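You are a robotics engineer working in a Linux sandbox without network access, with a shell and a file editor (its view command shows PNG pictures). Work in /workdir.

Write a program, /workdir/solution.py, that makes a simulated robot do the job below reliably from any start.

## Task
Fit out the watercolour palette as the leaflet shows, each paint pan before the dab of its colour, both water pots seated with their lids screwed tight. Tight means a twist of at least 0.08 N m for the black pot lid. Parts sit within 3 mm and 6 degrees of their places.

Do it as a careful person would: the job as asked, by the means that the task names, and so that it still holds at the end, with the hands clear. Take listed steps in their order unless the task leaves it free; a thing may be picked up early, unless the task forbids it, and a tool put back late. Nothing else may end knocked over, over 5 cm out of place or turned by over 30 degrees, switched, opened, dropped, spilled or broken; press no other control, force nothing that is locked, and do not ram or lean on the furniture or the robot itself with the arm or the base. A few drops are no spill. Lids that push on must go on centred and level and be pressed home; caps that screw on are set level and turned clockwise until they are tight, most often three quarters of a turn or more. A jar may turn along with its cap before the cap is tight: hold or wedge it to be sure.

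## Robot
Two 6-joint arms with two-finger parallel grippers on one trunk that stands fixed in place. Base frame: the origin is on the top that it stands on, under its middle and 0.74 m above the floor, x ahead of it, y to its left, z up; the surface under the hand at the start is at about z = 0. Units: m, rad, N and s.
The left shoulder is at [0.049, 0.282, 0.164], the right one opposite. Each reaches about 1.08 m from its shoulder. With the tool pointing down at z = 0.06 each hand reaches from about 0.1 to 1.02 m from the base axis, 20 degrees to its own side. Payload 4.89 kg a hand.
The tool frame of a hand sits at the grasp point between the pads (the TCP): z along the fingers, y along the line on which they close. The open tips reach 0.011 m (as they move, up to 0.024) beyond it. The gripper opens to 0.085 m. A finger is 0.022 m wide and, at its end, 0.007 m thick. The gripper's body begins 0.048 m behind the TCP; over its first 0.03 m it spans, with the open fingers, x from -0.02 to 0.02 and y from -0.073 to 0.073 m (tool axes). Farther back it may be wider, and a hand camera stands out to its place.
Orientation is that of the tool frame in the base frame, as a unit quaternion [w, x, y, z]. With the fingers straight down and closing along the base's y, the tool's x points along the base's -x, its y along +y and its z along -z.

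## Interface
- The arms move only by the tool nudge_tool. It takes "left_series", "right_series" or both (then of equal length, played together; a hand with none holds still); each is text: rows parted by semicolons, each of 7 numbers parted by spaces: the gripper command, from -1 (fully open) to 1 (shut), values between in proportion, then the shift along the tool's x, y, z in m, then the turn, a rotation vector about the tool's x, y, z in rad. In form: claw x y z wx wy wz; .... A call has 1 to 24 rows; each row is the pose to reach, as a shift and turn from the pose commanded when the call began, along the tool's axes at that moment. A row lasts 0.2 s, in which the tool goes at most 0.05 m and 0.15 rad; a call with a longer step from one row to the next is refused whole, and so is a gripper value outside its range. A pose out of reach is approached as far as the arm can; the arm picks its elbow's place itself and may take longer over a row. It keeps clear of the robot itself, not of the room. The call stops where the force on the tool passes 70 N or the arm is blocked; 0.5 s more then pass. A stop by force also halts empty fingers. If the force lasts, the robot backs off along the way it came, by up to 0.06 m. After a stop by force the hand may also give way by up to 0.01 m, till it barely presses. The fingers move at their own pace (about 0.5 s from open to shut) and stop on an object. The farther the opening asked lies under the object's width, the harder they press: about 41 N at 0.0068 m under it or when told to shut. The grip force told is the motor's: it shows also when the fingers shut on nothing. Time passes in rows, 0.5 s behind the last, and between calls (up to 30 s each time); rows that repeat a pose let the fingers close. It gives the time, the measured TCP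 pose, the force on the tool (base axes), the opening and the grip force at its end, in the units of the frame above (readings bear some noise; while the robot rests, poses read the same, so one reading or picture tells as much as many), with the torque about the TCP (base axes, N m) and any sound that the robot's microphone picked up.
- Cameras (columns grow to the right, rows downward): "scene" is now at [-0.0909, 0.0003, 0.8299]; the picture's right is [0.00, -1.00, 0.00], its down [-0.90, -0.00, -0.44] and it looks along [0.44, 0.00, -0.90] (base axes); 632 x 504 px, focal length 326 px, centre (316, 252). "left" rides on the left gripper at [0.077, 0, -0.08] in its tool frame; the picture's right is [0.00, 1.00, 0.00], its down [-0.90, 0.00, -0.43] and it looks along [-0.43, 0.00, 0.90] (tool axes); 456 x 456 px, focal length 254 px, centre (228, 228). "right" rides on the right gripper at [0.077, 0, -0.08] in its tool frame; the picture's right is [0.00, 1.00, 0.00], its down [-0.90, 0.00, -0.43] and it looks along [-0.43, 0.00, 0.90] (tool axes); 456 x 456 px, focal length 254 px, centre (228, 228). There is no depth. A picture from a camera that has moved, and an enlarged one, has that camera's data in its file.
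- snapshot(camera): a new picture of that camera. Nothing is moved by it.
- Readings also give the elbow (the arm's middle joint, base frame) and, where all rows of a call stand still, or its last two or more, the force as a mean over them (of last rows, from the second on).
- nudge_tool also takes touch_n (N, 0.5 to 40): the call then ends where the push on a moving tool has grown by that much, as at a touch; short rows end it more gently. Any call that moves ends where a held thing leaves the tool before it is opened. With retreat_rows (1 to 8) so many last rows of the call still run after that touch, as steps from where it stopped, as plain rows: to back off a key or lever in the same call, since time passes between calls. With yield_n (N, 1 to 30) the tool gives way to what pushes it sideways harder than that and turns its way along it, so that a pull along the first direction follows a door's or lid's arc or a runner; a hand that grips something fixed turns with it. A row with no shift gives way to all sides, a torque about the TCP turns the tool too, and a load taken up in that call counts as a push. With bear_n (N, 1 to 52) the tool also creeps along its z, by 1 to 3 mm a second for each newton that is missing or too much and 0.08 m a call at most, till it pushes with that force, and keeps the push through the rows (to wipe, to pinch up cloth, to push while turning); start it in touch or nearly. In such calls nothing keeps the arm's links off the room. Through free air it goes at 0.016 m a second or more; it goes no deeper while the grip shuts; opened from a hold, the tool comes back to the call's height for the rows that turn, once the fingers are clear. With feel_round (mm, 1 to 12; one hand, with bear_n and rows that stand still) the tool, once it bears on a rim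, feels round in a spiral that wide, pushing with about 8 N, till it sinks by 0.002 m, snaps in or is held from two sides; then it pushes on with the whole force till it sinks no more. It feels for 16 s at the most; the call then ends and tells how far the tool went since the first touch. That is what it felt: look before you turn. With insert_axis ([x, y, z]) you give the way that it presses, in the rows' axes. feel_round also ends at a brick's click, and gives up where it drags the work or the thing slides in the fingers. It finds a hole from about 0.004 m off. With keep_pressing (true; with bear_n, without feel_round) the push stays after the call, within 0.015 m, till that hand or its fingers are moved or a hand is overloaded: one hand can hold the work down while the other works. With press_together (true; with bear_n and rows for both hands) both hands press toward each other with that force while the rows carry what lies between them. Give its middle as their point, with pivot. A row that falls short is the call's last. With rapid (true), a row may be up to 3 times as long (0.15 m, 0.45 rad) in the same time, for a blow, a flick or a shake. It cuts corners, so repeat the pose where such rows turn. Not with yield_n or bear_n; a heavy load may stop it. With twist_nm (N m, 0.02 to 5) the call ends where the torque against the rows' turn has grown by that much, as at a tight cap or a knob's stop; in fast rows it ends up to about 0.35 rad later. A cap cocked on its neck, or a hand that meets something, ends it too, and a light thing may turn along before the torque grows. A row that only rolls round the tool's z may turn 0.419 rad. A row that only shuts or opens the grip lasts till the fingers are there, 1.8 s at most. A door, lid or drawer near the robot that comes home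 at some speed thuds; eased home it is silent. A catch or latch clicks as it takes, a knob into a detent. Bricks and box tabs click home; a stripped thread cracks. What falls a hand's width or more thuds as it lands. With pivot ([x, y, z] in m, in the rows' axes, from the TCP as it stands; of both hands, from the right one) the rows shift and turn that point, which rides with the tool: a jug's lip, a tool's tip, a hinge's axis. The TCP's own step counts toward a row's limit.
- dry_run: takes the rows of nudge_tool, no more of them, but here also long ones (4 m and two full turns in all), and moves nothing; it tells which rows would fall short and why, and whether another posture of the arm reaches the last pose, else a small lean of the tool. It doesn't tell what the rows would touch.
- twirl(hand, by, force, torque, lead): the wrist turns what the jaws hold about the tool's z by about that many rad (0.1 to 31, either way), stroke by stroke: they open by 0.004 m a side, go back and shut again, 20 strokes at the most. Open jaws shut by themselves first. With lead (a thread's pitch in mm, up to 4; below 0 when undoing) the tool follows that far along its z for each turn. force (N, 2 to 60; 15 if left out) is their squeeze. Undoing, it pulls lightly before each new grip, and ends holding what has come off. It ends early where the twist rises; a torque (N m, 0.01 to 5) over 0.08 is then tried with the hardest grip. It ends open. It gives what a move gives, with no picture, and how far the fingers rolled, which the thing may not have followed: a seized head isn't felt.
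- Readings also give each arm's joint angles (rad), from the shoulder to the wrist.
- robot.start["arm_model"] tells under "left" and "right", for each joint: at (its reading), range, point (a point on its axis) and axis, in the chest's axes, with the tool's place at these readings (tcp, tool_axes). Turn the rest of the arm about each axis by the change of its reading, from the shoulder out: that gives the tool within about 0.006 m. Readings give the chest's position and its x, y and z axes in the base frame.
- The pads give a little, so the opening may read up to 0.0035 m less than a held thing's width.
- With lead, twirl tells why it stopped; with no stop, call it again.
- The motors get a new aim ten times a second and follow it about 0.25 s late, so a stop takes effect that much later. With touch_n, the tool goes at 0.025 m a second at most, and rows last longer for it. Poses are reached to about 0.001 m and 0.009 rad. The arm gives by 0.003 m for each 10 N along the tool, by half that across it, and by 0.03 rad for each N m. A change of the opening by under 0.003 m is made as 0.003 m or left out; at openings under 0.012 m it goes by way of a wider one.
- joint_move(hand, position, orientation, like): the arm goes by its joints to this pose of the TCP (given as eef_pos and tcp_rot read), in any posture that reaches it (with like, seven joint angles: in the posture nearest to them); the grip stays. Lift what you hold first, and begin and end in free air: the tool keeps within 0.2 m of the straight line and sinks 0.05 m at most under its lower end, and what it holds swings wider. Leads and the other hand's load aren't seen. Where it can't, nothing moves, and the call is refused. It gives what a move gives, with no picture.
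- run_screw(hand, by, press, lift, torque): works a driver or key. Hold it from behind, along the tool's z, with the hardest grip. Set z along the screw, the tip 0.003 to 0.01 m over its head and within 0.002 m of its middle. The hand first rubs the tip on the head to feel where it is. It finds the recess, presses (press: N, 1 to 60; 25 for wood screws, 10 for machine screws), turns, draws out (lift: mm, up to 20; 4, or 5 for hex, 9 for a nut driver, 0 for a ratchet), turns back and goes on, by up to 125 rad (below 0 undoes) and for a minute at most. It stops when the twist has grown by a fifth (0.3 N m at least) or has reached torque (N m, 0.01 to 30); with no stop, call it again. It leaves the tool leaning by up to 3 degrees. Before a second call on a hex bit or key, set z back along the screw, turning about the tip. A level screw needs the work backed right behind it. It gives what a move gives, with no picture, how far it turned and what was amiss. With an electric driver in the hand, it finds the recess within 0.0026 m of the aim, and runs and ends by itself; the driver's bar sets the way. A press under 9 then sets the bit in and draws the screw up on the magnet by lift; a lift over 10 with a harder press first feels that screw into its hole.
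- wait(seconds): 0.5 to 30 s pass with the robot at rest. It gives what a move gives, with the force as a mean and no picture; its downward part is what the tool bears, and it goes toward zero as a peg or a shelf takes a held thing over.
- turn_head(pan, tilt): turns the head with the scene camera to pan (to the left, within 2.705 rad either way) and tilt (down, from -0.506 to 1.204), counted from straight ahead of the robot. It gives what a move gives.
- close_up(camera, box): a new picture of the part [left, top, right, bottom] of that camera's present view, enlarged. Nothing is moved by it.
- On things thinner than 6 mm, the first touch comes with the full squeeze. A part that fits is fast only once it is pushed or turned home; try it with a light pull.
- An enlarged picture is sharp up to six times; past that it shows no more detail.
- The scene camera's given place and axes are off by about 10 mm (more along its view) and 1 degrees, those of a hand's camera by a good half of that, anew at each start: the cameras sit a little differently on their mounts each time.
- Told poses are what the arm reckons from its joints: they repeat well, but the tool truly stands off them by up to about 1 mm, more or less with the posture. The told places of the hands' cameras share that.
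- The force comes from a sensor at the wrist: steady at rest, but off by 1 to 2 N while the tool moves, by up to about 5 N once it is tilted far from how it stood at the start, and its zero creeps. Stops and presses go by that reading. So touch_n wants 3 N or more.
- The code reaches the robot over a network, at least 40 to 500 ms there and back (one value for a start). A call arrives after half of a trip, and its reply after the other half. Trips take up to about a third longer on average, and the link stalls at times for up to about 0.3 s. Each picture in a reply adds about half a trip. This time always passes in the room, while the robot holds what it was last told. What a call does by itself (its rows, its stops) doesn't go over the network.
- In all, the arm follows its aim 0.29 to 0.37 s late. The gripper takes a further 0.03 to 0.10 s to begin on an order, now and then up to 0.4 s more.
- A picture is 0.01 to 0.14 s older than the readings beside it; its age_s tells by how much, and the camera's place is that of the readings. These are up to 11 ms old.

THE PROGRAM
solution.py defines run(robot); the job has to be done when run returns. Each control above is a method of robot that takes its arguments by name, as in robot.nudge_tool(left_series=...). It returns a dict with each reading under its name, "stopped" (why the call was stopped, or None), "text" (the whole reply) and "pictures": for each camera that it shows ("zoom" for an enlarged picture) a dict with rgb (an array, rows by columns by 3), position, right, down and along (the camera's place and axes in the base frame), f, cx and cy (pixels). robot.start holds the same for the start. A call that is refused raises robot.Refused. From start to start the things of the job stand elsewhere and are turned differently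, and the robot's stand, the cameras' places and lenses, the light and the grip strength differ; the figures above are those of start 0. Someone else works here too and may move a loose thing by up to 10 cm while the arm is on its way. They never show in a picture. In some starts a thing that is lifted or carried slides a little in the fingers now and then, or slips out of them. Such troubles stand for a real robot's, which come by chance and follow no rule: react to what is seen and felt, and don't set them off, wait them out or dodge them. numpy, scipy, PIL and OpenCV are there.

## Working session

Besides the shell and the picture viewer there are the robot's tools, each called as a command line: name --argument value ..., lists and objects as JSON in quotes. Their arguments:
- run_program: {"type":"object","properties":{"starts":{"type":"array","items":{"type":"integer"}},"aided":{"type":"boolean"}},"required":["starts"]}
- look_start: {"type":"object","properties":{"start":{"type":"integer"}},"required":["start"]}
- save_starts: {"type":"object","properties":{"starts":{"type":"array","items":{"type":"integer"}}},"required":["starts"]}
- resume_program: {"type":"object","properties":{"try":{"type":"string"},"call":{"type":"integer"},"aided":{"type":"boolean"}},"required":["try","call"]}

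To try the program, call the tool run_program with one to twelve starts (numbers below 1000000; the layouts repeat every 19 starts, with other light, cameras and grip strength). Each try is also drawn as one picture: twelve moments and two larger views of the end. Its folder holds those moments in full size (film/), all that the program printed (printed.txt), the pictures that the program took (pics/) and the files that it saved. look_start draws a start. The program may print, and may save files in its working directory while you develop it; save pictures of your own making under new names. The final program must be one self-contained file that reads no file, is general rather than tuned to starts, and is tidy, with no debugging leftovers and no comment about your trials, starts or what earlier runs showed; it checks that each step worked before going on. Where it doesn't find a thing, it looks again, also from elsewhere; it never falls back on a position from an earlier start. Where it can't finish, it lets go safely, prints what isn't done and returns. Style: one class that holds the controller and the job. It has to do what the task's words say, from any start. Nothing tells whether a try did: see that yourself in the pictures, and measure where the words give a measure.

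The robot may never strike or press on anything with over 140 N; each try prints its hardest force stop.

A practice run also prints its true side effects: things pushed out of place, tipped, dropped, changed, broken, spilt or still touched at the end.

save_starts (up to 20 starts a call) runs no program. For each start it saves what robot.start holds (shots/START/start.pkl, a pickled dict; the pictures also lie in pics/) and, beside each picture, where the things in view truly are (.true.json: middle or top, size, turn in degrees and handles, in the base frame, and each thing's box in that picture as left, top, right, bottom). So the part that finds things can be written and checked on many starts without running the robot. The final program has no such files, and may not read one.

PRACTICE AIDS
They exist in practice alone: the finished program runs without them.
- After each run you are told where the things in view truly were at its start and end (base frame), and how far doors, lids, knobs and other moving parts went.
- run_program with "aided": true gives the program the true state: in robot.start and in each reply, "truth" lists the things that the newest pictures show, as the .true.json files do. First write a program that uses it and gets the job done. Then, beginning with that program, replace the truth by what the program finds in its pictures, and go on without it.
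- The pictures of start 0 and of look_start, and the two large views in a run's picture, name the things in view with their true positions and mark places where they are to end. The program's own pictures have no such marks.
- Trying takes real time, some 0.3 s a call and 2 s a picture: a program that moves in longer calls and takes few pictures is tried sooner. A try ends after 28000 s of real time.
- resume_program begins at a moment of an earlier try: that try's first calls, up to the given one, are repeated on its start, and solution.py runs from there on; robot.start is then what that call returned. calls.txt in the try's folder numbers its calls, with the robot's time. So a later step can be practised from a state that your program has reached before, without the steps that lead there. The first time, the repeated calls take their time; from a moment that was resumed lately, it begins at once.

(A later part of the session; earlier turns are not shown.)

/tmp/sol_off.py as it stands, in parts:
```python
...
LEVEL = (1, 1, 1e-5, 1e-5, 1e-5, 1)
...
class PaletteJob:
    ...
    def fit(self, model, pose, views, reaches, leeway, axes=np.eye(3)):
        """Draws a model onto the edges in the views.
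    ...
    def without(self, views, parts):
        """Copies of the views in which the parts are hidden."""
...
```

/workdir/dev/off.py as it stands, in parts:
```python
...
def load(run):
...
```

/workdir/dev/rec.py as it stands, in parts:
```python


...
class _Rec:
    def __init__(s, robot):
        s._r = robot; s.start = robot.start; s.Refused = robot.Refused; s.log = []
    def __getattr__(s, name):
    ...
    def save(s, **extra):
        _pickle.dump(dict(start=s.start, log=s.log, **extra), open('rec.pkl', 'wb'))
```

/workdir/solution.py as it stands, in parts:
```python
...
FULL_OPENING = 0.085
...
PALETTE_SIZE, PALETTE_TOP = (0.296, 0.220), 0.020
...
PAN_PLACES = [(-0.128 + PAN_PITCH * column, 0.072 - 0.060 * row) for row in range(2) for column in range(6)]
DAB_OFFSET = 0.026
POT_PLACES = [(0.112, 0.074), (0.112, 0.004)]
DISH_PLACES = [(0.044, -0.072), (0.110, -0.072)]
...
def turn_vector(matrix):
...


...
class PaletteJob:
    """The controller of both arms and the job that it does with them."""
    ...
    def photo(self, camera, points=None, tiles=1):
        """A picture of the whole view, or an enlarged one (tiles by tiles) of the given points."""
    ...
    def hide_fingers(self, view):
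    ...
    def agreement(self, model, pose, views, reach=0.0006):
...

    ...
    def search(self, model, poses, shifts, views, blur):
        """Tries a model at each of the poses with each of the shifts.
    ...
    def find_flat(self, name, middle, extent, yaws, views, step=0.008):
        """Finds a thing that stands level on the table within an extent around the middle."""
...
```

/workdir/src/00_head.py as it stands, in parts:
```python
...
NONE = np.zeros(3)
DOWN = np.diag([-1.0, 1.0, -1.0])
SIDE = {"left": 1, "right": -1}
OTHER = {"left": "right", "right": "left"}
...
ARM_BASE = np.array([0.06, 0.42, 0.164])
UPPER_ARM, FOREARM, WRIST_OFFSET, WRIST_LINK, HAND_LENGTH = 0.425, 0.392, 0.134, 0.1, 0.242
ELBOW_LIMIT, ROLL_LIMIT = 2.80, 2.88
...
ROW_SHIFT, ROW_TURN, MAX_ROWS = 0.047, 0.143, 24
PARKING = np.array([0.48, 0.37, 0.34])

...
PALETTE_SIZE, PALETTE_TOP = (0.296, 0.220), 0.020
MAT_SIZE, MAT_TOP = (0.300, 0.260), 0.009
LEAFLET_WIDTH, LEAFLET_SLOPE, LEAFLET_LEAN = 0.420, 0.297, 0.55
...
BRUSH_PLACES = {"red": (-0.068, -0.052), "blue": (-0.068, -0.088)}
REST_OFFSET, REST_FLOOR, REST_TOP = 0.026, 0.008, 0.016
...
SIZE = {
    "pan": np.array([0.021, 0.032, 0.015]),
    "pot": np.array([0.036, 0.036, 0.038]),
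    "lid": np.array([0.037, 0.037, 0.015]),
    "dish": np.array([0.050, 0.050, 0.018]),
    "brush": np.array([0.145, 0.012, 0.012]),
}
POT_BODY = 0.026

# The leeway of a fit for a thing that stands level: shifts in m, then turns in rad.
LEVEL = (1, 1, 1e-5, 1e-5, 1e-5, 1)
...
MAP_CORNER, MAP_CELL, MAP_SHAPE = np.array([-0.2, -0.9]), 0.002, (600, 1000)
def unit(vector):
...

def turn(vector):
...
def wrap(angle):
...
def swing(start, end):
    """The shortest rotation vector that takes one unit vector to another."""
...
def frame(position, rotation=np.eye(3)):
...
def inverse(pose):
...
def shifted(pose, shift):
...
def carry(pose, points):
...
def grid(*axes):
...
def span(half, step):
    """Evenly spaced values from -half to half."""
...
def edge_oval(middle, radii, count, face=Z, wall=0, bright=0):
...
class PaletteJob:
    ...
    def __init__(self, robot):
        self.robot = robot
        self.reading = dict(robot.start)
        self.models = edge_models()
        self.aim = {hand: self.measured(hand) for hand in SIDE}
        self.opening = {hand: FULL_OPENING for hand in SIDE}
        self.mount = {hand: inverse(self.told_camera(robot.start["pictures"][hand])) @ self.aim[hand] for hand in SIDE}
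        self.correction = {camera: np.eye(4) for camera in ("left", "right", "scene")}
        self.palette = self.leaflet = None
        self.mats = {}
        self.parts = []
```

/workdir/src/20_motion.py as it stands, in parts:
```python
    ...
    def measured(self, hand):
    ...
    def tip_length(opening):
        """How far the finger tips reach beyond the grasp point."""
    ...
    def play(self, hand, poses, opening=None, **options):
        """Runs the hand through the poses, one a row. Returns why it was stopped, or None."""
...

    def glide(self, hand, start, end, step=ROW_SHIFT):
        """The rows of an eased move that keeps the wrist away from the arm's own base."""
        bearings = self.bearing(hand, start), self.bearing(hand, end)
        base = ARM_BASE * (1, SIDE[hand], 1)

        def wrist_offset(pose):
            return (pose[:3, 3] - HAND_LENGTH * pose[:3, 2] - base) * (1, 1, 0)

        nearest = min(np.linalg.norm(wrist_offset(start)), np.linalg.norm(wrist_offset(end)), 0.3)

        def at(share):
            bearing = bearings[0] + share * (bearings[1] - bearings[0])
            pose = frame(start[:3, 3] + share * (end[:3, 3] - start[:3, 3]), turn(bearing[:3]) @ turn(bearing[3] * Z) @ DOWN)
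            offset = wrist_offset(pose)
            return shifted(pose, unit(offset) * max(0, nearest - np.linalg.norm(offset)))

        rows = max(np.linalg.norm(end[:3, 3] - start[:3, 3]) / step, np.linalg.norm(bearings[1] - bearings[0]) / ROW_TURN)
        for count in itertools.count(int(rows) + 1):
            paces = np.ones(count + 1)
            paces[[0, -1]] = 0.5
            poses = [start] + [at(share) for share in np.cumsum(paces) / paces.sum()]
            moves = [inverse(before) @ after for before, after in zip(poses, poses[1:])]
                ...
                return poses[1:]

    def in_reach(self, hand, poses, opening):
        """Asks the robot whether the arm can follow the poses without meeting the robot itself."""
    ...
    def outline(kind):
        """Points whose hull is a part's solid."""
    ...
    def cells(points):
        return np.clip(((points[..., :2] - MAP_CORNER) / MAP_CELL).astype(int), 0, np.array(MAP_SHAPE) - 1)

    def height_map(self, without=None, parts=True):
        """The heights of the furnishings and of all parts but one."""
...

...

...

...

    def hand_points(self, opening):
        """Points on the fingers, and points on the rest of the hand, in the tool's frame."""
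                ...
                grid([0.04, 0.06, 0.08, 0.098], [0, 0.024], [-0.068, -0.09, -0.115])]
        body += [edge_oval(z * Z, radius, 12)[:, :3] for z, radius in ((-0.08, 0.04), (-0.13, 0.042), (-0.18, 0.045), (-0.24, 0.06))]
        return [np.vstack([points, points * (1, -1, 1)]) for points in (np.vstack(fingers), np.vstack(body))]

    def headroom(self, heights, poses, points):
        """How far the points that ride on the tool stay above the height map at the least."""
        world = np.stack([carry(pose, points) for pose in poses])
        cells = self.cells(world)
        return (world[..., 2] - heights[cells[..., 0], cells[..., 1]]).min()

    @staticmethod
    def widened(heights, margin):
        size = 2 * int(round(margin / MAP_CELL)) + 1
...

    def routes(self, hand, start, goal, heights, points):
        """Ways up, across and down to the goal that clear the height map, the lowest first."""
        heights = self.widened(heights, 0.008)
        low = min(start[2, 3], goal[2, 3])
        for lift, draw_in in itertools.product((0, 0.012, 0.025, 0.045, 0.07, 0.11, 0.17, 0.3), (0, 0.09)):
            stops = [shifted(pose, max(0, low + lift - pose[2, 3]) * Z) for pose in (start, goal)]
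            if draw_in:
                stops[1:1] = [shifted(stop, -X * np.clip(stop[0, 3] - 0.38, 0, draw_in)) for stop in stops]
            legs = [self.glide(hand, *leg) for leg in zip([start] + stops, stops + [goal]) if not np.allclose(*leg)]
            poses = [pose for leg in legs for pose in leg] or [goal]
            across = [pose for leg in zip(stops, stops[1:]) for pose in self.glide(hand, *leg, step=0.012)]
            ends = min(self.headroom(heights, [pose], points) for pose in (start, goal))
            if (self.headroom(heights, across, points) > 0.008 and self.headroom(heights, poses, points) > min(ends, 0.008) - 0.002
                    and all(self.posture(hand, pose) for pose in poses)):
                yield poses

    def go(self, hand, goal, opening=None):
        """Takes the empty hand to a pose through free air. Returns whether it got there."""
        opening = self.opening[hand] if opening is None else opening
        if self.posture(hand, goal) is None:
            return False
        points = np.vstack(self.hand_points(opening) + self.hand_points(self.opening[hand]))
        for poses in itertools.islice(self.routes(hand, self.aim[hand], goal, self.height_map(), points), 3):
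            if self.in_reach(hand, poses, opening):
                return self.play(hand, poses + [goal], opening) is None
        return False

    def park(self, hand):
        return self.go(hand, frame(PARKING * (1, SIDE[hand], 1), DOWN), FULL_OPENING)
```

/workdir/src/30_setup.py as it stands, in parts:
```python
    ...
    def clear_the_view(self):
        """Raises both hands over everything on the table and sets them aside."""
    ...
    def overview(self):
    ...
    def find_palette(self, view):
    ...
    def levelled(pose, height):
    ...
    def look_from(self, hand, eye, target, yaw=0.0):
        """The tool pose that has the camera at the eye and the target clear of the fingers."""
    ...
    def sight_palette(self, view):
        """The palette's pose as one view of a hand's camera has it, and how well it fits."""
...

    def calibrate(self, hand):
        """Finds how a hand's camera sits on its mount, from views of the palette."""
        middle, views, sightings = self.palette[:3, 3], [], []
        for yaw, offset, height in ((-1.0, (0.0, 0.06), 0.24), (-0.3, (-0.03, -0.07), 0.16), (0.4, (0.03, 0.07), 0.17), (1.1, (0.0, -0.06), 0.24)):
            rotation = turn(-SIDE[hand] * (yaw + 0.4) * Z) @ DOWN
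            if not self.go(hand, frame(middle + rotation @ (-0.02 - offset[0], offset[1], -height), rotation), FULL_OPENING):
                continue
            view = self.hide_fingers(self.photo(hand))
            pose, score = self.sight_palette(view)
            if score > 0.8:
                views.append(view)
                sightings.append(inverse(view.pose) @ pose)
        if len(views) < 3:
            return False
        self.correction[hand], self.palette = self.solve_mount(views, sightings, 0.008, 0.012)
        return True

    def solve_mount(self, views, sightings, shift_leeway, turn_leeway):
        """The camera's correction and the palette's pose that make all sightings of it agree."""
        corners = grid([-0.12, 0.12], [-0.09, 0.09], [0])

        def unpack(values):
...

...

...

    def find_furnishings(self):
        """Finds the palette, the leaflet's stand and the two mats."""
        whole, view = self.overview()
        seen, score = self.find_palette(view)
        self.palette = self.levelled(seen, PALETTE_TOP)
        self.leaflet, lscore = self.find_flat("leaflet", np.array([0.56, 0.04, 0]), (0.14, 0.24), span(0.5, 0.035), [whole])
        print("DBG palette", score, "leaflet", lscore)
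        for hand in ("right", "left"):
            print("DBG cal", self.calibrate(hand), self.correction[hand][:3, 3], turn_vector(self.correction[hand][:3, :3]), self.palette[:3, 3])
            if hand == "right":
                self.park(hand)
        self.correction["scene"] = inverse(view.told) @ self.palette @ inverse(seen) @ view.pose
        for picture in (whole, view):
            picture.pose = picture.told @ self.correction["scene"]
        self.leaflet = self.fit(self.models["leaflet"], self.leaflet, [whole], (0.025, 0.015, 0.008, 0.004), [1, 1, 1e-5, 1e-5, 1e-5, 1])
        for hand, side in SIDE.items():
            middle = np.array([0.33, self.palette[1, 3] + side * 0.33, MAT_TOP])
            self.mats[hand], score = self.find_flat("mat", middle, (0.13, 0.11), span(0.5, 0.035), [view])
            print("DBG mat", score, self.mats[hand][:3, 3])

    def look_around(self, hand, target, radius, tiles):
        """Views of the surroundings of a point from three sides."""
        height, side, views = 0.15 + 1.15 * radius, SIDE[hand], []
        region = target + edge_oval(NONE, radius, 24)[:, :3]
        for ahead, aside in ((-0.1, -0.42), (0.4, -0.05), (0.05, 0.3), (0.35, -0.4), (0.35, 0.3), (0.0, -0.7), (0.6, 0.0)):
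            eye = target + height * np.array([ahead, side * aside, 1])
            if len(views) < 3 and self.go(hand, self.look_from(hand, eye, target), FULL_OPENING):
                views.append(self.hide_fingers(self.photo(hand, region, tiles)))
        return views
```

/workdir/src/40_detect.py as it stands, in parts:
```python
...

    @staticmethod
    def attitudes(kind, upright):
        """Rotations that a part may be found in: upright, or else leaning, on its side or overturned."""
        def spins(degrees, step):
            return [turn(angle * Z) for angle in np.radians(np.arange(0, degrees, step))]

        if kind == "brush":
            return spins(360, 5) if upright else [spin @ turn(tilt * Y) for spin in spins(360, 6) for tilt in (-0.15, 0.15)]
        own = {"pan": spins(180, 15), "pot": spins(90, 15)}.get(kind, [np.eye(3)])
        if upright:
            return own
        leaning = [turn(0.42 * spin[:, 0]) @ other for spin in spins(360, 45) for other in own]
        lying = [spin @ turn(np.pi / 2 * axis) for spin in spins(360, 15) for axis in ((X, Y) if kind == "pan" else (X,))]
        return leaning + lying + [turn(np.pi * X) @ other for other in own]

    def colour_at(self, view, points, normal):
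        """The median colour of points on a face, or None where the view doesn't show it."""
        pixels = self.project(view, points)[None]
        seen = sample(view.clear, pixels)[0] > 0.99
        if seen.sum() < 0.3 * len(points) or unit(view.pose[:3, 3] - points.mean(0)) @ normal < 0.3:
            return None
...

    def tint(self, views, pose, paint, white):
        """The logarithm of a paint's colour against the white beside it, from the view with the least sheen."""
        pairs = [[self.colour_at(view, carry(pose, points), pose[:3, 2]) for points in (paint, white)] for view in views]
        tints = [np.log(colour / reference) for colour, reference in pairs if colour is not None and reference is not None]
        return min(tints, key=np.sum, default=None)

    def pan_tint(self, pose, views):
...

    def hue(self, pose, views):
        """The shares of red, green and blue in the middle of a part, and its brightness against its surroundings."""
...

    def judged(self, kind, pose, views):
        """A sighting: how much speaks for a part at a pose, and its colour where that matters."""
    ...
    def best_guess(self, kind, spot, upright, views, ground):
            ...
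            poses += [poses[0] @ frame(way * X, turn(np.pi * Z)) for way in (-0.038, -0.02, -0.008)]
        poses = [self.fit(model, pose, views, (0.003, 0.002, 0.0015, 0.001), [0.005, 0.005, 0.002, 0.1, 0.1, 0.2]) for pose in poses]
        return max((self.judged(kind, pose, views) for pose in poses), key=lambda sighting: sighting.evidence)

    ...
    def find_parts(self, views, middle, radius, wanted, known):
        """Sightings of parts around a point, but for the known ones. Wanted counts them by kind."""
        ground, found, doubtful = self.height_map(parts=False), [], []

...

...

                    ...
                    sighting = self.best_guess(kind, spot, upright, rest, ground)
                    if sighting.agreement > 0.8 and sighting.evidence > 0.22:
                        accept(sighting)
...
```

```bash
cd /workdir; python - <<'EOF'
s=open('src/40_detect.py').read()
s=s.replace('''@ normal < 0.3:''','''@ normal < 0.2:''')
s=s.replace('''        tints = [np.log(colour / reference) for''','''        tints = [colour / reference for''').replace('''"""The logarithm of a paint's colour against''','''"""A paint's colour against''')
s=s.replace('''    def hue(self''','''    def paint_side_up(self, pose, views):
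        """A pan's pose or that pose turned over, whichever has its top where the paint is."""
        both = [pose, pose @ frame(NONE, turn(np.pi * Y))]
        tints = [self.pan_tint(pose, views) for pose in both]
        return both[np.argmin([0.85 if tint is None else tint.min() for tint in tints])]

    def hue(self''')
old=s[s.index('        poses = [self.fit(model, pose, views, (0.003, 0.002, 0.0015, 0.001), [0.005'):s.index('    @staticmethod\n    def distance_to')]
new='''        leeway = [0.005, 0.005, 0.002, 0.1, 0.1, 0.2]
        poses = [self.fit(model, pose, views, (0.003, 0.002), leeway) for pose in poses]
        if kind == "pan":
            poses = [self.paint_side_up(pose, views) for pose in poses]
        poses = [self.fit(model, pose, views, (0.0015, 0.001), leeway) for pose in poses]
        return max((self.judged(kind, pose, views) for pose in poses), key=lambda sighting: sighting.evidence)

'''
s=s.replace(old,new)
s=s.replace('''        if kind == "brush":
            sighting.colour = "red" if red > blue else "blue"
''','''        if kind == "brush":
            sighting.colour = "red" if red > blue else "blue"
        looks_right = {"pan": sighting.tint is None or sighting.tint.min() < 0.85,
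                       "brush": max(red, blue) > 0.42 and green < 0.33 and min(red, blue) < 0.27,
                       "pot": max(red, green, blue) < 0.41,
                       "dish": max(red, green, blue) < 0.43 and shade > 0.75,
                       "lid": max(red, green, blue) < 0.43 and shade < 0.85}
        if not looks_right[kind]:
            sighting.evidence = min(sighting.evidence, 0)
        if kind != "pan" and kind != "brush" and pose[2, 2] < -0.5:
            sighting.evidence *= 0.85
''')
open('src/40_detect.py','w').write(s)

s=open('src/20_motion.py').read()
old=s[s.index('    @staticmethod\n    def posture'):s.index('    def glide')]
new='''    def settle(self, hand):
        """Waits until the hand stands still."""
        for _ in range(6):
            before = self.measured(hand)
            self.reading.update(self.robot.wait(seconds=0.5))
            if np.abs(self.measured(hand) - before)[:3].max(0) @ (0.1, 0.1, 0.1, 1) < 0.0008:
                break

    @staticmethod
    def posture(hand, poses):
        """The arm's heading and its wrist's roll at a pose, or at each of many, and whether it gets there."""
        side, across, axis = SIDE[hand], poses[..., :3, 0], poses[..., :3, 2]
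        wrist = poses[..., :3, 3] - HAND_LENGTH * axis - ARM_BASE * (1, side, 1)
        distance = np.hypot(wrist[..., 0], wrist[..., 1])
        heading = np.arctan2(wrist[..., 1], wrist[..., 0]) + side * np.arcsin(WRIST_OFFSET / np.maximum(distance, WRIST_OFFSET))
        ahead = np.stack([np.cos(heading), np.sin(heading), 0 * heading], -1)
        link = unit(np.cross(axis, np.cross(Z, ahead)))
        joint = wrist - WRIST_LINK * link
        bend = ((joint * ahead).sum(-1) ** 2 + joint[..., 2] ** 2 - UPPER_ARM ** 2 - FOREARM ** 2) / (2 * UPPER_ARM * FOREARM)
        roll = np.arctan2((np.cross(link, across) * axis).sum(-1), -(link * across).sum(-1))
        fine = (distance > WRIST_OFFSET + 0.03) & (np.cos(ELBOW_LIMIT) < bend) & (bend < 0.95) & (np.abs(roll) < ROLL_LIMIT)
        return SimpleNamespace(heading=heading, roll=roll, fine=fine)

    def bearing(self, hand, pose):
        """The tool's lean and its yaw, the latter counted the way that the wrist can turn."""
        lean = swing(-Z, pose[:3, 2])
        upright = turn(-lean) @ pose[:3, :3] @ DOWN
        yaw = np.arctan2(upright[1, 0], upright[0, 0])
        posture = self.posture(hand, pose)
        near = posture.heading + posture.roll
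        return np.r_[lean, near + wrap(yaw - near)]

'''
s=s.replace(old,new)
old=s[s.index('    def height_map'):s.index('    def hand_points')]
new='''    def height_map(self, parts):
        """The heights of the furnishings and of the given parts."""
        heights = np.zeros(MAP_SHAPE, np.float32)

        def block(points):
            cells = self.cells(points)
            low, high = cells.min(0), cells.max(0) + 1
            patch = np.zeros(high - low, np.float32)
            cv2.fillConvexPoly(patch, cv2.convexHull((cells - low)[:, ::-1].astype(np.int32)), float(points[:, 2].max()))
            area = heights[low[0]:high[0], low[1]:high[1]]
            np.maximum(area, patch, out=area)

        def slab(pose, x, y, length, width, top):
            block(carry(pose, grid([x - length / 2, x + length / 2], [y - width / 2, y + width / 2], [top])))

        for x, y, radius, top in ROBOT_FEET:
            block(edge_oval((x, y, top), radius, 16)[:, :3])
        for mat in self.mats.values():
            slab(mat, 0, 0, *MAT_SIZE, 0)
        slab(self.palette, 0, 0, *PALETTE_SIZE, 0)
        rests = self.cradles + [self.palette @ frame((x, y, 0)) for x, y in BRUSH_PLACES.values()]
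        for rest, way in itertools.product(rests, (-1, 1)):
            slab(rest, way * REST_OFFSET, 0, 0.008, 0.020, REST_TOP)
        depth, top = LEAFLET_SLOPE * np.sin(LEAFLET_LEAN), LEAFLET_SLOPE * np.cos(LEAFLET_LEAN)
        for share in np.linspace(0, 1, 21):
            slab(self.leaflet, depth, 0, 2 * depth * (1 - share) + 0.02, LEAFLET_WIDTH + 0.02, share * top + 0.015)
        for part in parts:
            block(carry(part.pose, self.outline(part.kind)))
        return heights

    def others(self, *parts):
        return [other for other in self.parts if all(other is not part for part in parts)]

'''
s=s.replace(old,new)
s=s.replace('(-0.18, 0.045), (-0.24, 0.06))]','(-0.18, 0.045), (-0.24, 0.06), (-0.29, 0.05))]')
old=s[s.index('    def headroom'):s.index('    @staticmethod\n    def widened')]
new='''    def headroom(self, heights, poses, points):
        """For each pose, how far the points that ride on the tool stay above the height map at the least."""
        poses = np.asarray(poses, np.float32).reshape(-1, 4, 4)
        world = points.astype(np.float32) @ poses[:, :3, :3].transpose(0, 2, 1) + poses[:, None, :3, 3]
        cells = self.cells(world)
        return (world[..., 2] - heights[cells[..., 0], cells[..., 1]]).min(1)

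'''
s=s.replace(old,new)
old=s[s.index('    def routes'):]
new='''    def routes(self, hand, start, goal, heights, points):
        """Ways up, across and down to the goal that clear the height map, the lowest first."""
        heights = self.widened(heights, 0.008)
        if np.linalg.norm((goal - start)[:2, 3]) > 0.03:
            heights = np.maximum(heights, TALLEST_PART)
        low = min(start[2, 3], goal[2, 3])
        ends = min(self.headroom(heights, [start, goal], points).min(), 0.005) - 0.002
        for lift, draw_in in itertools.product((0, 0.01, 0.02, 0.03, 0.045, 0.07, 0.11, 0.17, 0.3), (0, 0.09)):
            stops = [shifted(pose, max(0, low + lift - pose[2, 3]) * Z) for pose in (start, goal)]
            if draw_in:
                stops[1:1] = [shifted(stop, -X * np.clip(stop[0, 3] - 0.38, 0, draw_in)) for stop in stops]
            across = [pose for leg in zip(stops, stops[1:]) for pose in self.glide(hand, *leg, step=0.012)]
            if self.headroom(heights, across, points).min() < 0.005:
                continue
            legs = [self.glide(hand, *leg) for leg in zip([start] + stops, stops + [goal]) if not np.allclose(*leg)]
            poses = [pose for leg in legs for pose in leg] or [goal]
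            if self.headroom(heights, poses, points).min() > ends and self.posture(hand, np.array(poses)).fine.all():
                yield poses

    def go(self, hand, goal, opening=None):
        """Takes the hand, with what it holds, to a pose through free air. Returns whether it got there."""
        opening = self.opening[hand] if opening is None else opening
        if not self.posture(hand, goal).fine:
            return False
        if not self.parked[OTHER[hand]] and not self.park(OTHER[hand]):
            return False
        return self.travel(hand, goal, opening)

    def travel(self, hand, goal, opening):
        points = self.hand_points(opening) + self.hand_points(self.reading[f"{hand}_gripper_width"])
        if self.load is not None:
            points.append(carry(inverse(self.load.grip), self.filling(self.load.part.kind)))
        heights = self.height_map(self.others(self.load and self.load.part))
        for poses in itertools.islice(self.routes(hand, self.aim[hand], goal, heights, np.vstack(points)), 3):
            if self.in_reach(hand, poses, opening):
                self.parked[hand] = False
                return self.play(hand, poses + [goal], opening) is None
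        return False

    def park(self, hand):
        self.parked[hand] = self.travel(hand, frame(PARKING * (1, SIDE[hand], 1), DOWN), self.opening[hand])
        return self.parked[hand]
'''
s=s.replace(old,new)
s=s.replace('''    @staticmethod
    def cells(points):''','''    @staticmethod
    def filling(kind):
        """Points spread through a part's box."""
        return grid(*(span(half, min(half, 0.012)) for half in SIZE[kind] / 2))

    @staticmethod
    def cells(points):''')
s=s.replace("((points[..., :2] - MAP_CORNER) / MAP_CELL).astype(int)","((points[..., :2] - MAP_CORNER.astype(np.float32)) / MAP_CELL).astype(np.int32)")
open('src/20_motion.py','w').write(s)

s=open('src/40_detect.py').read()
s=s.replace("self.height_map(parts=False)","self.height_map([])")
open('src/40_detect.py','w').write(s)

s=open('src/00_head.py').read()
s=s.replace('''PARKING = ''','''ROBOT_FEET = [(0.06, 0.42, 0.08, 0.1), (0.06, -0.42, 0.08, 0.1), (-0.01, 0, 0.06, 0.9)]  # x, y, radius, top
PARKING = ''')
s=s.replace('''POT_BODY = 0.026
''','''SEAT_DEPTH = {"pan": 0.005, "pot": 0.009, "dish": 0.004, "brush": -REST_FLOOR}
POT_BODY = 0.026
TALLEST_PART = 0.047
''')
s=s.replace('''        self.parts = []
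''','''        self.cradles = []
        self.parts = []
        self.slots = []
        self.load = None
        self.parked = {hand: True for hand in SIDE}
        self.grips = {kind: self.possible_grips(kind) for kind in SIZE}
''')
open('src/00_head.py','w').write(s)
EOF
cat > src/50_plan.py <<'EOF'

    # ----------------------------------------------------------------- planning

    def possible_grips(self, kind):
        """Ways to hold a part, in sets of equal width: tool poses in the part's frame, and their flaws."""
        half = SIZE[kind] / 2
        if kind == "pan":
            axes, core = [(Y, 0), (X, 0.4), (Z, 0.8)], grid(*(span(0.9 * extent, 0.0015) for extent in half))
        elif kind == "pot":
            axes, core = [(Y, 0), (X, 0)], grid(span(0.01, 0.002), span(0.01, 0.002), np.arange(-0.016, 0.007, 0.0015))
        elif kind == "brush":
            axes, core = [(turn(roll * X) @ Y, 0) for roll in span(0.5, 0.25)], grid(span(0.008, 0.002), [0], span(0.004, 0.001))
        else:
            axes, core = [(turn(yaw * Z) @ Y, 0) for yaw in np.radians(range(0, 180, 15))], grid([0], [0], span(half[2], 0.0005))
            axes += [(Z, 1.0)] if kind == "lid" else []
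        sets = {}
        for (axis, flaw), way in itertools.product(axes, (1, -1)):
            width = 2 * half[1] if kind in ("lid", "dish", "brush") and axis[2] < 0.9 else 2 * half @ axis
            first = unit(np.cross(np.cross(Z, axis), axis)) if axis[2] < 0.9 else X
            for pitch in np.radians(range(-50, 51, 10) if kind == "brush" else range(-180, 180, 10)):
                approach = turn(pitch * axis) @ first
                rotation = np.c_[np.cross(way * axis, approach), way * axis, approach]
                local = core @ rotation
                for aside, depth in itertools.product((0, -0.005, 0.005), GRIP_DEPTHS[kind]):
                    cover = np.mean((np.abs(local[:, 0] - aside) < 0.0095) & (local[:, 2] < depth))
                    if cover > 0.3:
                        grip = frame(rotation @ (aside, 0, depth - self.tip_length(width)), rotation)
                        sets.setdefault(round(width, 4), []).append((grip, flaw + 2 * (1 - cover) + 20 * abs(aside)))
        return [SimpleNamespace(width=width, poses=np.array([grip for grip, _ in grips]), flaws=np.array([flaw for _, flaw in grips]))
                for width, grips in sets.items()]

    def surroundings(self, parts):
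        """Height maps widened by the margins that the fingers and the hand need, and by ampler ones."""
        heights = self.height_map(parts)
        return [self.widened(heights, margin) for margin in (0.002, 0.004, 0.010)]

    def hardship(self, hand, tools, width, surroundings):
        """For each tool pose, how awkward it is to hold something of a width there; infinite where it can't be done."""
        tight, medium, ample = surroundings
        cost = np.full(len(tools), np.inf)
        lean = np.arccos(np.clip(-tools[:, 2, 2], -1, 1))
        raised = tools.copy()
        raised[:, 2, 3] += HOVER
        index = np.flatnonzero((lean < 1.2) & self.posture(hand, tools).fine & self.posture(hand, raised).fine)
        fingers, body = (np.vstack(points) for points in zip(self.hand_points(width), self.hand_points(width + GRIP_PLAY)))
        for heights, points, least in ((tight, fingers, 0.0012), (medium, body, 0.003)):
            index = index[self.headroom(heights, tools[index], points) > least]
        cost[index] = (lean[index] ** 2 + 0.02 * self.posture(hand, tools[index]).roll ** 2
                       + 0.6 * (self.headroom(medium, tools[index], fingers) < 0.0012)
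                       + 0.5 * (self.headroom(ample, tools[index], body) < 0.008))
        return cost

    def shunned(self, hand, tools):
        """Which of the tool poses resemble one that the arm has failed to get to."""
        like = np.zeros(len(tools), bool)
        for other, pose in self.failures:
            if other == hand:
                near = np.linalg.norm(tools[:, :3, 3] - pose[:3, 3], axis=1) < 0.02
                like |= near & ((tools[:, :3, :3] * pose[:3, :3]).sum((1, 2)) > 1 + 2 * np.cos(0.2))
        return like

    def takings(self, hand, kind, pose, surroundings):
        """The grips by which a hand can take a part at a pose, with their costs."""
        sets = []
        for grips in self.grips[kind]:
            tools = pose @ grips.poses
            costs = grips.flaws + 0.5 * self.hardship(hand, tools, grips.width, surroundings)
            usable = np.isfinite(costs) & ~self.shunned(hand, tools)
            sets.append(SimpleNamespace(width=grips.width, poses=grips.poses[usable], costs=costs[usable]))
        return sets

    def best_move(self, hand, takings, goals, surroundings, most_lean, centred=False):
        """The best way to bring a part to one of the goals without changing the grip, or None."""
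        best = None
        for grips, goal in itertools.product(takings, goals):
            tools = goal @ grips.poses
            index = np.flatnonzero((-tools[:, 2, 2] > np.cos(most_lean)) & (grips.costs < (best.cost if best else np.inf)))
            if centred:
                index = index[np.abs(grips.poses[index, :2, 3]).max(1, initial=0) < 0.001]
            index = index[~self.shunned(hand, tools[index])]
            costs = grips.costs[index] + self.hardship(hand, tools[index], grips.width, surroundings)
            if costs.min(initial=np.inf) < (best.cost if best else np.inf):
                best = SimpleNamespace(hand=hand, goal=goal, grip=grips.poses[index[costs.argmin()]], width=grips.width,
                                       cost=costs.min(), slot=None)
        return best

    def place_of(self, slot):
        """The pose that a part has when it sits in a slot."""
        return self.palette @ slot.place

    def goals_of(self, slot):
        count = {"pan": 2, "pot": 4, "brush": 1}.get(slot.kind, 12)
        return [self.place_of(slot) @ frame(NONE, turn(2 * np.pi * k / count * Z)) for k in range(count)]

    def free_spots(self, part, near):
        """A few level places off the palette with room around them, the best first."""
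        heights = self.height_map(self.others(part))
        room = 0.5 * np.linalg.norm(SIZE[part.kind][:2]) + 0.008
        level = self.widened(heights, room) + self.widened(-heights, room) < 0.001
        free = cv2.distanceTransform((heights < MAT_TOP + 0.001).astype(np.uint8), cv2.DIST_L2, 3) * MAP_CELL
        spots = grid(np.arange(0.2, 0.55, 0.01), span(0.6, 0.01), [0])
        rows, columns = self.cells(spots).T
        spots[:, 2] = heights[rows, columns]
        reach = np.min([np.linalg.norm((spots - ARM_BASE * (1, side, 1))[:, :2], axis=1) for side in SIDE.values()], axis=0)
        merit = np.minimum(free[rows, columns], 0.08) - 0.1 * np.linalg.norm(spots - near, axis=1) - np.maximum(0.3 - reach, 0)
        merit[~level[rows, columns] | (spots[:, 2] > MAT_TOP + 0.001)] = -np.inf
        chosen = []
        while len(chosen) < 4 and np.isfinite(merit.max()):
            chosen.append(spots[merit.argmax()])
            merit[np.linalg.norm(spots - chosen[-1], axis=1) < 0.07] = -np.inf
        return chosen

    def stages(self, kind, spot, tilts):
        """Poses in which a part can be set down at a spot, at any yaw and with the given tilts."""
        rotations = [turn(yaw * Z) @ turn(tilt) for yaw in np.radians(range(0, 360, 30)) for tilt in tilts]
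        return [frame(spot - (self.outline(kind) @ rotation[2]).min() * Z, rotation) for rotation in rotations]

    def plan(self, part, slot):
        """The next move that brings a part nearer its slot: into it, or to where it can be taken better."""
        around, hands = self.surroundings(self.others(part)), self.hands_for(part)
        at_slot = self.surroundings(self.others(part, slot.base and slot.base.part))

        def into_slot(hand, takings):
            most_lean = {"lid": 0.01, "brush": 0.7}.get(part.kind, 0.37)
            return self.best_move(hand, takings, self.goals_of(slot), at_slot, most_lean, centred=part.kind == "lid")

        for hand in hands:
            takings = self.takings(hand, part.kind, part.pose, around)
            move = into_slot(hand, takings)
            if move:
                move.slot = slot
                return move
            for tilts, spot in itertools.product(STAGE_TILTS, self.free_spots(part, part.pose[:3, 3])):
                moves = [self.best_move(hand, takings, [stage], around, 1.15) for stage in self.stages(part.kind, spot, tilts)]
                for move in sorted(filter(None, moves), key=lambda move: move.cost):
                    if np.any(tilts) or any(into_slot(other, self.takings(other, part.kind, move.goal, around)) for other in hands):
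                        return move
        return None

    def hands_for(self, part):
        """Both hands, the one whose job the part is first."""
        first = "left" if part.kind == "pan" else "right"
        return [first, OTHER[first]]
EOF
python - <<'EOF'
s=open('/workdir/src/00_head.py').read()
s=s.replace('''# The leeway of a fit''','''# Handling. A grip's depth is how far the finger tips reach past the part's middle.
GRIP_DEPTHS = {"pan": (0.005, 0.0025, 0.0007, -0.001), "pot": (0.008, 0.005, 0.002, -0.001), "lid": (0.0035, 0.0015),
               "dish": (0.003, 0.001, -0.001), "brush": (0.009, 0.0065, 0.004)}
GRIP_PLAY, HOVER = 0.009, 0.04
STAGE_TILTS = [[NONE], [0.3 * Y, -0.3 * Y], [0.55 * Y, -0.55 * Y], [np.pi / 2 * Y, -np.pi / 2 * Y]]

# The leeway of a fit''')
s=s.replace('''        self.load = None
''','''        self.load = None
        self.failures = []
''')
open('/workdir/src/00_head.py','w').write(s)
EOF
export OMP_NUM_THREADS=1 OPENBLAS_NUM_THREADS=1; (python dev/s5.py 0 1 2 3 4 5 6 7 8 9 > /tmp/a.txt 2>&1 &  sleep 2; python dev/s5.py 10 11 12 13 14 15 16 17 18 > /tmp/b.txt 2>&1; wait); cat /tmp/a.txt /tmp/b.txt | grep -v 'n=\(12\|8\) [0-9]*s$'
```

```text
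0 left mat 0.89 moved 2 n=12 14s | pan ev0.20 ag0.88 t90/90 e1.4
1 left mat 0.83 moved 0 n=12 12s | pan ev0.18 ag0.89 t89/90 e0.9
2 left mat 0.89 moved 0 n=12 14s | pan ev0.19 ag0.90 t90/90 e0.9
2 right mat 0.92 moved 1 n=8 10s | lid ev0.28 ag0.87 t7/0 e2.9
3 left mat 0.89 moved 1 n=12 8s | pan ev0.29 ag0.81 t25/29 e0.6
5 left mat 0.92 moved 1 n=12 16s | pan ev0.18 ag0.87 t89/90 e1.0
6 left mat 0.88 moved 1 n=12 14s | pan ev0.19 ag0.87 t89/90 e0.8
6 right mat 0.91 moved 3 n=8 67s | brush ev0.26 ag0.76 t1/0 e1.2
7 left mat 0.79 moved 1 n=12 14s | pan ev0.24 ag0.77 t1/0 e0.9
8 left mat 0.93 moved 5 n=12 13s | pan ev0.18 ag0.91 t90/90 e1.2
14 left mat 0.96 moved 1 n=12 13s | pan ev0.38 ag0.92 t0/0 e2.5 | pan ev0.19 ag0.88 t90/90 e2.6 | pan ev0.15 ag0.80 t89/90 e2.2
14 right mat 0.83 moved 39 n=8 12s | lid ev0.25 ag0.84 t8/0 e3.0
17 left mat 0.86 moved 1 n=12 13s | pan ev0.21 ag0.92 t90/90 e1.6
```

```bash
cd /workdir; python - <<'EOF'
s=open('src/40_detect.py').read()
s=s.replace("sighting.evidence > 0.22:","sighting.evidence > (0.22 if upright else 0.16):")
open('src/40_detect.py','w').write(s)

s=open('src/30_setup.py').read()
old=s[s.index('    def calibrate'):s.index('    def solve_mount')]
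new='''    def calibrate(self, hand):
        """Finds how a hand's camera sits on its mount, from views of the palette. Returns these views."""
        middle, views, sightings = self.palette[:3, 3], [], []
        for yaw, offset, height in ((-1.0, (0.0, 0.06), 0.24), (-0.3, (-0.03, -0.07), 0.16), (0.4, (0.03, 0.07), 0.17),
                                    (1.1, (0.0, -0.06), 0.24), (0.7, (0.0, 0.0), 0.28), (-0.6, (0.0, 0.0), 0.28)):
            rotation = turn(-SIDE[hand] * (yaw + 0.4) * Z) @ DOWN
            if len(views) < 4 and self.go(hand, frame(middle + rotation @ (-0.02 - offset[0], offset[1], -height), rotation), FULL_OPENING):
                self.settle(hand)
                view = self.hide_fingers(self.photo(hand))
                pose, score = self.sight_palette(view)
                if score > 0.8:
                    views.append(view)
                    sightings.append(inverse(view.pose) @ pose)
        if len(views) < 3:
            return []
        self.correction[hand], self.palette = self.solve_mount(views, sightings, 0.008, 0.012)
        for view, seen in zip(views, sightings):
            view.pose = self.palette @ inverse(seen)
        return views

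'''
s=s.replace(old,new)
old=s[s.index('    def find_furnishings'):]
new='''    def find_furnishings(self):
        """Finds the palette with its dabs, the leaflet's stand and the two mats."""
        whole, view = self.overview()
        seen, score = self.find_palette(view)
        self.palette = self.levelled(seen, PALETTE_TOP)
        self.leaflet, _ = self.find_flat("leaflet", np.array([0.56, 0.04, 0]), (0.15, 0.25), span(0.5, 0.035), [whole])
        self.calibrate("right")
        self.make_slots(self.calibrate("left"))
        self.correction["scene"] = inverse(view.told) @ self.palette @ inverse(seen) @ view.pose
        for picture in (whole, view):
            picture.pose = picture.told @ self.correction["scene"]
        self.leaflet = self.fit(self.models["leaflet"], self.leaflet, [whole], (0.025, 0.015, 0.008, 0.004), LEVEL)
        for hand, side in SIDE.items():
            middle = np.array([0.33, self.palette[1, 3] + side * 0.33, MAT_TOP])
            self.mats[hand], _ = self.find_flat("mat", middle, (0.1, 0.1), span(0.5, 0.035), [view])

    def make_slots(self, views):
        """Lists the places on the palette in the leaflet's order, each pan's with the colour of its dab."""
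        def slot(name, kind, x, y, bottom, **details):
            place = frame((x, y, bottom + SIZE[kind][2] / 2))
            self.slots.append(SimpleNamespace(**{**dict(name=name, kind=kind, place=place, part=None, base=None, done=False), **details}))

        dab, strip = grid(span(0.006, 0.002), span(0.002, 0.001), [0]), grid([-0.0135, 0.0135], [-0.004, -0.003, 0.003, 0.004], [0])
        for number, (x, y) in enumerate(PAN_PLACES):
            tint = self.tint(views, self.palette @ frame((x, y + DAB_OFFSET, 0)), dab, strip)
            slot(f"paint pan {number + 1}", "pan", x, y, -SEAT_DEPTH["pan"], tint=tint)
        for number, (x, y) in enumerate(POT_PLACES):
            slot(f"water pot {number + 1}", "pot", x, y, -SEAT_DEPTH["pot"])
        for pot in self.slots[-2:]:
            slot(f"lid of {pot.name}", "lid", *pot.place[:2, 3], POT_BODY - SEAT_DEPTH["pot"], base=pot)
        for colour, (x, y) in BRUSH_PLACES.items():
            slot(f"{colour} brush", "brush", x, y, -SEAT_DEPTH["brush"], colour=colour)
        for number, (x, y) in enumerate(DISH_PLACES):
            slot(f"mixing dish {number + 1}", "dish", x, y, -SEAT_DEPTH["dish"])

    def look_around(self, hand, target, radius, tiles):
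        """Views of the surroundings of a point from three sides."""
        height, side, views = 0.15 + 1.15 * radius, SIDE[hand], []
        region = target + edge_oval(NONE, radius, 24)[:, :3]
        for ahead, aside in ((-0.1, -0.42), (0.4, -0.05), (0.05, 0.3), (0.35, -0.4), (0.35, 0.3), (0.0, -0.7), (0.6, 0.0)):
            eye = target + height * np.array([ahead, side * aside, 1])
            if len(views) < 3 and self.go(hand, self.look_from(hand, eye, target), FULL_OPENING):
                self.settle(hand)
                views.append(self.hide_fingers(self.photo(hand, region, tiles)))
        return views

    def survey_mat(self, hand, wanted):
        """Finds a mat more exactly, and the parts on and around it."""
        views = self.look_around(hand, self.mats[hand][:3, 3], 0.215, 2)
        mat, _ = self.find_flat("mat", self.mats[hand][:3, 3], (0.05, 0.05), span(0.5, 0.035), views)
        for view in views:
            view.pose = mat @ inverse(self.fit(self.models["mat"], mat, [view], (0.003, 0.002, 0.0015, 0.001), LEVEL)) @ view.pose
        self.mats[hand] = mat
        found = self.find_parts(views, mat[:3, 3], 0.22, wanted, self.parts)
        self.parts += found
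        self.cradles += [self.levelled(part.pose, MAT_TOP) for part in found if part.kind == "brush"]
'''
s=s.replace(old,new)
open('src/30_setup.py','w').write(s)
EOF
cat > src/60_handle.py <<'EOF'

    # ----------------------------------------------------------------- handling

    @staticmethod
    def straight(start, end, step=0.04):
        """Rows along a short straight way, the last one repeated."""
        turning = turn_vector(end[:3, :3] @ start[:3, :3].T)
        count = int(max(np.linalg.norm((end - start)[:3, 3]) / step, np.linalg.norm(turning) / 0.12)) + 1
        shares = np.r_[np.arange(1, count + 1) / count, 1]
        return [frame(start[:3, 3] + share * (end - start)[:3, 3], turn(share * turning) @ start[:3, :3]) for share in shares]

    def slide(self, hand, goal, step=0.04, **options):
        return self.play(hand, self.straight(self.aim[hand], goal, step), **options)

    def set_fingers(self, hand, opening):
        self.play(hand, [self.aim[hand]] * 2, opening)

    def holds(self, hand, width):
        return width - 0.005 < self.reading[f"{hand}_gripper_width"] < width + 0.002

    def close_view(self, hand, kind, pose, margin):
        """An enlarged picture of a part and a margin around it."""
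        return self.hide_fingers(self.photo(hand, carry(pose, grid([-1, 1], [-1, 1], [-1, 1]) * (SIZE[kind] / 2 + margin))))

    def look_again(self, hand, part, reach=0.012):
        """Checks from close by that a part is about where it was, and notes where exactly."""
        self.settle(hand)
        views, model = [self.close_view(hand, part.kind, part.pose, reach)], self.models[part.kind]
        leeway = [0.005, 0.005, 0.001, 0.03, 0.03, 0.2]
        guesses = [frame(part.pose[:3, 3], turn(yaw * Z) @ part.pose[:3, :3]) for yaw in span(0.3, 0.1)]
        guesses = self.search(model[::2], guesses, grid(span(reach, 0.0015), span(reach, 0.0015), [0]), views, 0.001)
        poses = [self.fit(model, pose, views, (0.002, 0.0015, 0.001, 0.0006), leeway) for pose in [part.pose] + guesses[:2]]
        best = max((self.judged(part.kind, pose, views) for pose in poses), key=lambda sighting: sighting.evidence)
        self.debug("again", views[0], [(part.kind, best.pose)], f"ev {best.evidence:.2f} ag {best.agreement:.2f} d {(best.pose - part.pose)[:3, 3] * 1000} r {turn_vector(best.pose[:3, :3] @ part.pose[:3, :3].T)} tint {best.tint}")
        if best.agreement < 0.6 or best.evidence < 0.08:
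            return False
        part.pose = best.pose
        if best.tint is not None:
            part.tint = best.tint
        return True

    def pick(self, part, move):
        hand, tool = move.hand, part.pose @ move.grip
        up = unit(Z - tool[:3, 1] * tool[2, 1])
        if not self.go(hand, shifted(tool, (HOVER + 0.008) * up), move.width + GRIP_PLAY):
            self.failures.append((hand, tool))
            return False
        if not self.look_again(hand, part):
            return False
        tool = part.pose @ move.grip
        self.slide(hand, shifted(tool, 0.03 * up))
        stopped = self.slide(hand, tool, 0.005, touch_n=4)
        self.debug("down", None, None, f"{stopped} {(self.measured(hand) - tool)[:3, 3] * 1000} F {self.reading[hand + '_force']}")
        self.set_fingers(hand, max(move.width - 0.012, 0))
        self.debug("shut", None, None, f"w {self.reading[hand + '_gripper_width']} {self.reading[hand + '_grip_force']} F {self.reading[hand + '_force']} {(self.measured(hand) - tool)[:3, 3] * 1000}")
        self.load = SimpleNamespace(part=part, grip=move.grip, width=move.width)
        self.slide(hand, shifted(self.aim[hand], 0.025 * Z), 0.013)
        return self.holds(hand, move.width)

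    def look_in_hand(self, hand):
        """Measures how the held part sits between the fingers."""
        load, kind = self.load, self.load.part.kind
        expected = self.aim[hand] @ inverse(load.grip)
        view = self.photo(hand, carry(expected, grid([-1, 1], [-1, 1], [-1, 1]) * (SIZE[kind] / 2 + 0.008)))
        view.opening = load.width + 0.004
        views, model, axes = [self.hide_fingers(view)], self.models[kind], view.tool[:3, :3]
        expected = view.tool @ inverse(load.grip)
        guesses = [frame(expected[:3, 3], turn(pitch * axes[:, 1]) @ expected[:3, :3]) for pitch in span(0.4, 0.08)]
        guesses = self.search(model[::2], guesses, grid(span(0.008, 0.001), [0], span(0.008, 0.001)) @ axes.T, views, 0.0007)
        leeway = [0.003, 0.001, 0.003, 0.02, 0.1, 0.02]
        poses = [self.fit(model, pose, views, (0.0015, 0.001, 0.0006, 0.0004), leeway, axes) for pose in [expected] + guesses[:2]]
        scores = [self.agreement(model, pose, views, 0.0004) for pose in poses]
        pose = poses[np.argmax(np.add(scores, (0.02, 0, 0)))]
        self.debug("held", view, [(kind, pose)], f"ag {np.array(scores)} d {(pose - expected)[:3, 3] @ axes * 1000} r {turn_vector(pose[:3, :3] @ expected[:3, :3].T) @ axes}")
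        load.grip = inverse(pose) @ view.tool
        return max(scores) > 0.5

    def look_at_palette(self, hand):
        """Measures the palette's pose from where the hand stands."""
        covering = self.others(self.load and self.load.part)
        view = self.photo(hand)
        if self.load:
            covering.append(SimpleNamespace(kind=self.load.part.kind, pose=view.tool @ inverse(self.load.grip)))
        views = self.without([self.hide_fingers(view)], covering)
        pose = self.fit(self.models["pockets"], self.palette, views, (0.003, 0.002, 0.0015, 0.001, 0.0007), [1, 1, 0.003, 0.004, 0.004, 1])
        score = self.agreement(self.models["pockets"], pose, views, 0.0007)
        self.debug("palette", view, [("pockets", pose)], f"ag {score:.2f} d {(pose - self.palette)[:3, 3] * 1000} r {turn_vector(pose[:3, :3] @ self.palette[:3, :3].T)}")
        return pose

    def put(self, part, move):
        hand, load = move.hand, self.load
        height = HOVER * (0.5 if part.kind == "pan" else 0.6) + (0.012 if part.kind == "lid" else 0)
        self.go(hand, shifted(move.goal @ load.grip, height * Z))
        self.settle(hand)
        self.look_in_hand(hand)
        goal = move.goal
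        if move.slot:
            goal = self.look_at_palette(hand) @ inverse(self.palette) @ goal
        tool = goal @ load.grip
        self.slide(hand, shifted(tool, height * Z))
        self.experiment(hand, part, tool, move)
        self.set_fingers(hand, move.width + GRIP_PLAY)
        part.pose, self.load = goal, None
        self.slide(hand, shifted(self.aim[hand], (HOVER + 0.008) * Z), 0.015)
        self.look_again(hand, part)
EOF
cat > dev/dbg.py <<'EOF'

    # ---- dev
    _n = 0
    def debug(self, tag, view, items, text):
        print(f"DBG {self.reading['t']:.0f} #{len(self.robot.log)} {tag} {text}")
        if view is not None:
            PaletteJob._n += 1
            im = np.clip(view.image, 0, 255).astype(np.uint8)
            self.robot.views.append(dict(tag=tag, call=len(self.robot.log), items=items, **{k: v for k, v in vars(view).items() if k not in ('image', 'fields', 'clear')}, rgb=cv2.imencode('.png', im)[1], clear=cv2.imencode('.png', view.clear.astype(np.uint8))[1]))
EOF
sed -i 's/s.log = \[\]/s.log = []; s.views = []/; s/log=s.log, \*\*extra/log=s.log, dbg=s.views, **extra/' dev/rec.py
cat > dev/x1.py <<'EOF'
def _experiment(self, hand, part, tool, move):
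    F = lambda: np.array(self.reading[hand + '_force'])
    off = lambda: (self.measured(hand) - tool)[:3, 3] * 1000
    f0 = F()
    stopped = self.slide(hand, shifted(tool, -0.004 * Z), 0.004, touch_n=4)
    print('DBG touch', part.kind, stopped, off(), F() - f0)
    if part.kind == 'lid':
        for k in range(3):
            r = self.robot.twirl(hand=hand, by=3.0, force=20, torque=0.15, lead=3); self.reading.update(r)
            print('DBG twirl', r['text'].split('\nt:')[0][:400], '|', r['stopped'], off(), [ (k,v) for k,v in r.items() if k not in self.robot.start and k!='truth'])
            if r['stopped']: break
        self.aim[hand] = self.measured(hand)
        return
    for k in range(3):
        self.play(hand, [shifted(self.aim[hand], -0.0015 * Z)] * 3)
        print('DBG press', off(), F() - f0)
    self.play(hand, [shifted(self.aim[hand], 0.0045 * Z)] * 3)
    print('DBG eased', off(), F() - f0)
    self.play(hand, [shifted(self.aim[hand], 0.002 * Z)] * 3)
    print('DBG pulled', off(), F() - f0)
    self.play(hand, [shifted(self.aim[hand], -0.002 * Z)] * 3)
PaletteJob.experiment = _experiment
def run(robot):
    np.set_printoptions(suppress=True, precision=3, linewidth=200)
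    rec = _Rec(robot); job = PaletteJob(rec); out = {}
    try:
        job.clear_the_view(); job.find_furnishings()
        job.survey_mat('left', {'pan': 12})
        job.survey_mat('right', dict(pot=2, lid=2, dish=2, brush=2))
        print('DBG found', len(job.parts), job.reading['t'])
        for k in (12, 14, 16, 18, 0, 1):
            slot = job.slots[k]
            c = [p for p in job.parts if p.kind == slot.kind and not any(s.part is p for s in job.slots)]
            if slot.kind == 'pan': c = sorted([p for p in c if p.tint is not None], key=lambda p: np.linalg.norm(p.tint - slot.tint))
            if slot.kind == 'brush': c = [p for p in c if p.colour == slot.colour]
            part = slot.part = c[0]
            for attempt in range(3):
                t0 = _time.time(); move = job.plan(part, slot)
                print('DBG plan', slot.name, move and (move.hand, round(move.cost, 2), move.slot is not None, move.width, move.grip[:3, 3], move.grip[:3, 2]), round(_time.time() - t0, 1))
                if not move: break
                if job.pick(part, move):
                    job.put(part, move)
                    if move.slot: break
                else: job.load = None
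        job.park('left'); job.park('right')
    finally:
        rec.save(mats=job.mats, palette=job.palette, leaflet=job.leaflet, correction=job.correction)
EOF
cat src/*.py dev/dbg.py dev/rec.py dev/x1.py > solution.py; python -c "
import time,pickle,solution as s
class R: start=pickle.load(open('shots/0/start.pkl','rb'))
t=time.time(); j=s.PaletteJob(R); print(time.time()-t, {k:[(g.width,len(g.poses)) for g in v] for k,v in j.grips.items()})"
```

```text
0.3445143699645996 {'pan': [(np.float64(0.032), 848), (np.float64(0.021), 756), (np.float64(0.015), 796)], 'pot': [(np.float64(0.036), 1420)], 'lid': [(np.float64(0.037), 5184), (np.float64(0.015), 432)], 'dish': [(np.float64(0.05), 7056)], 'brush': [(np.float64(0.012), 990)]}
```

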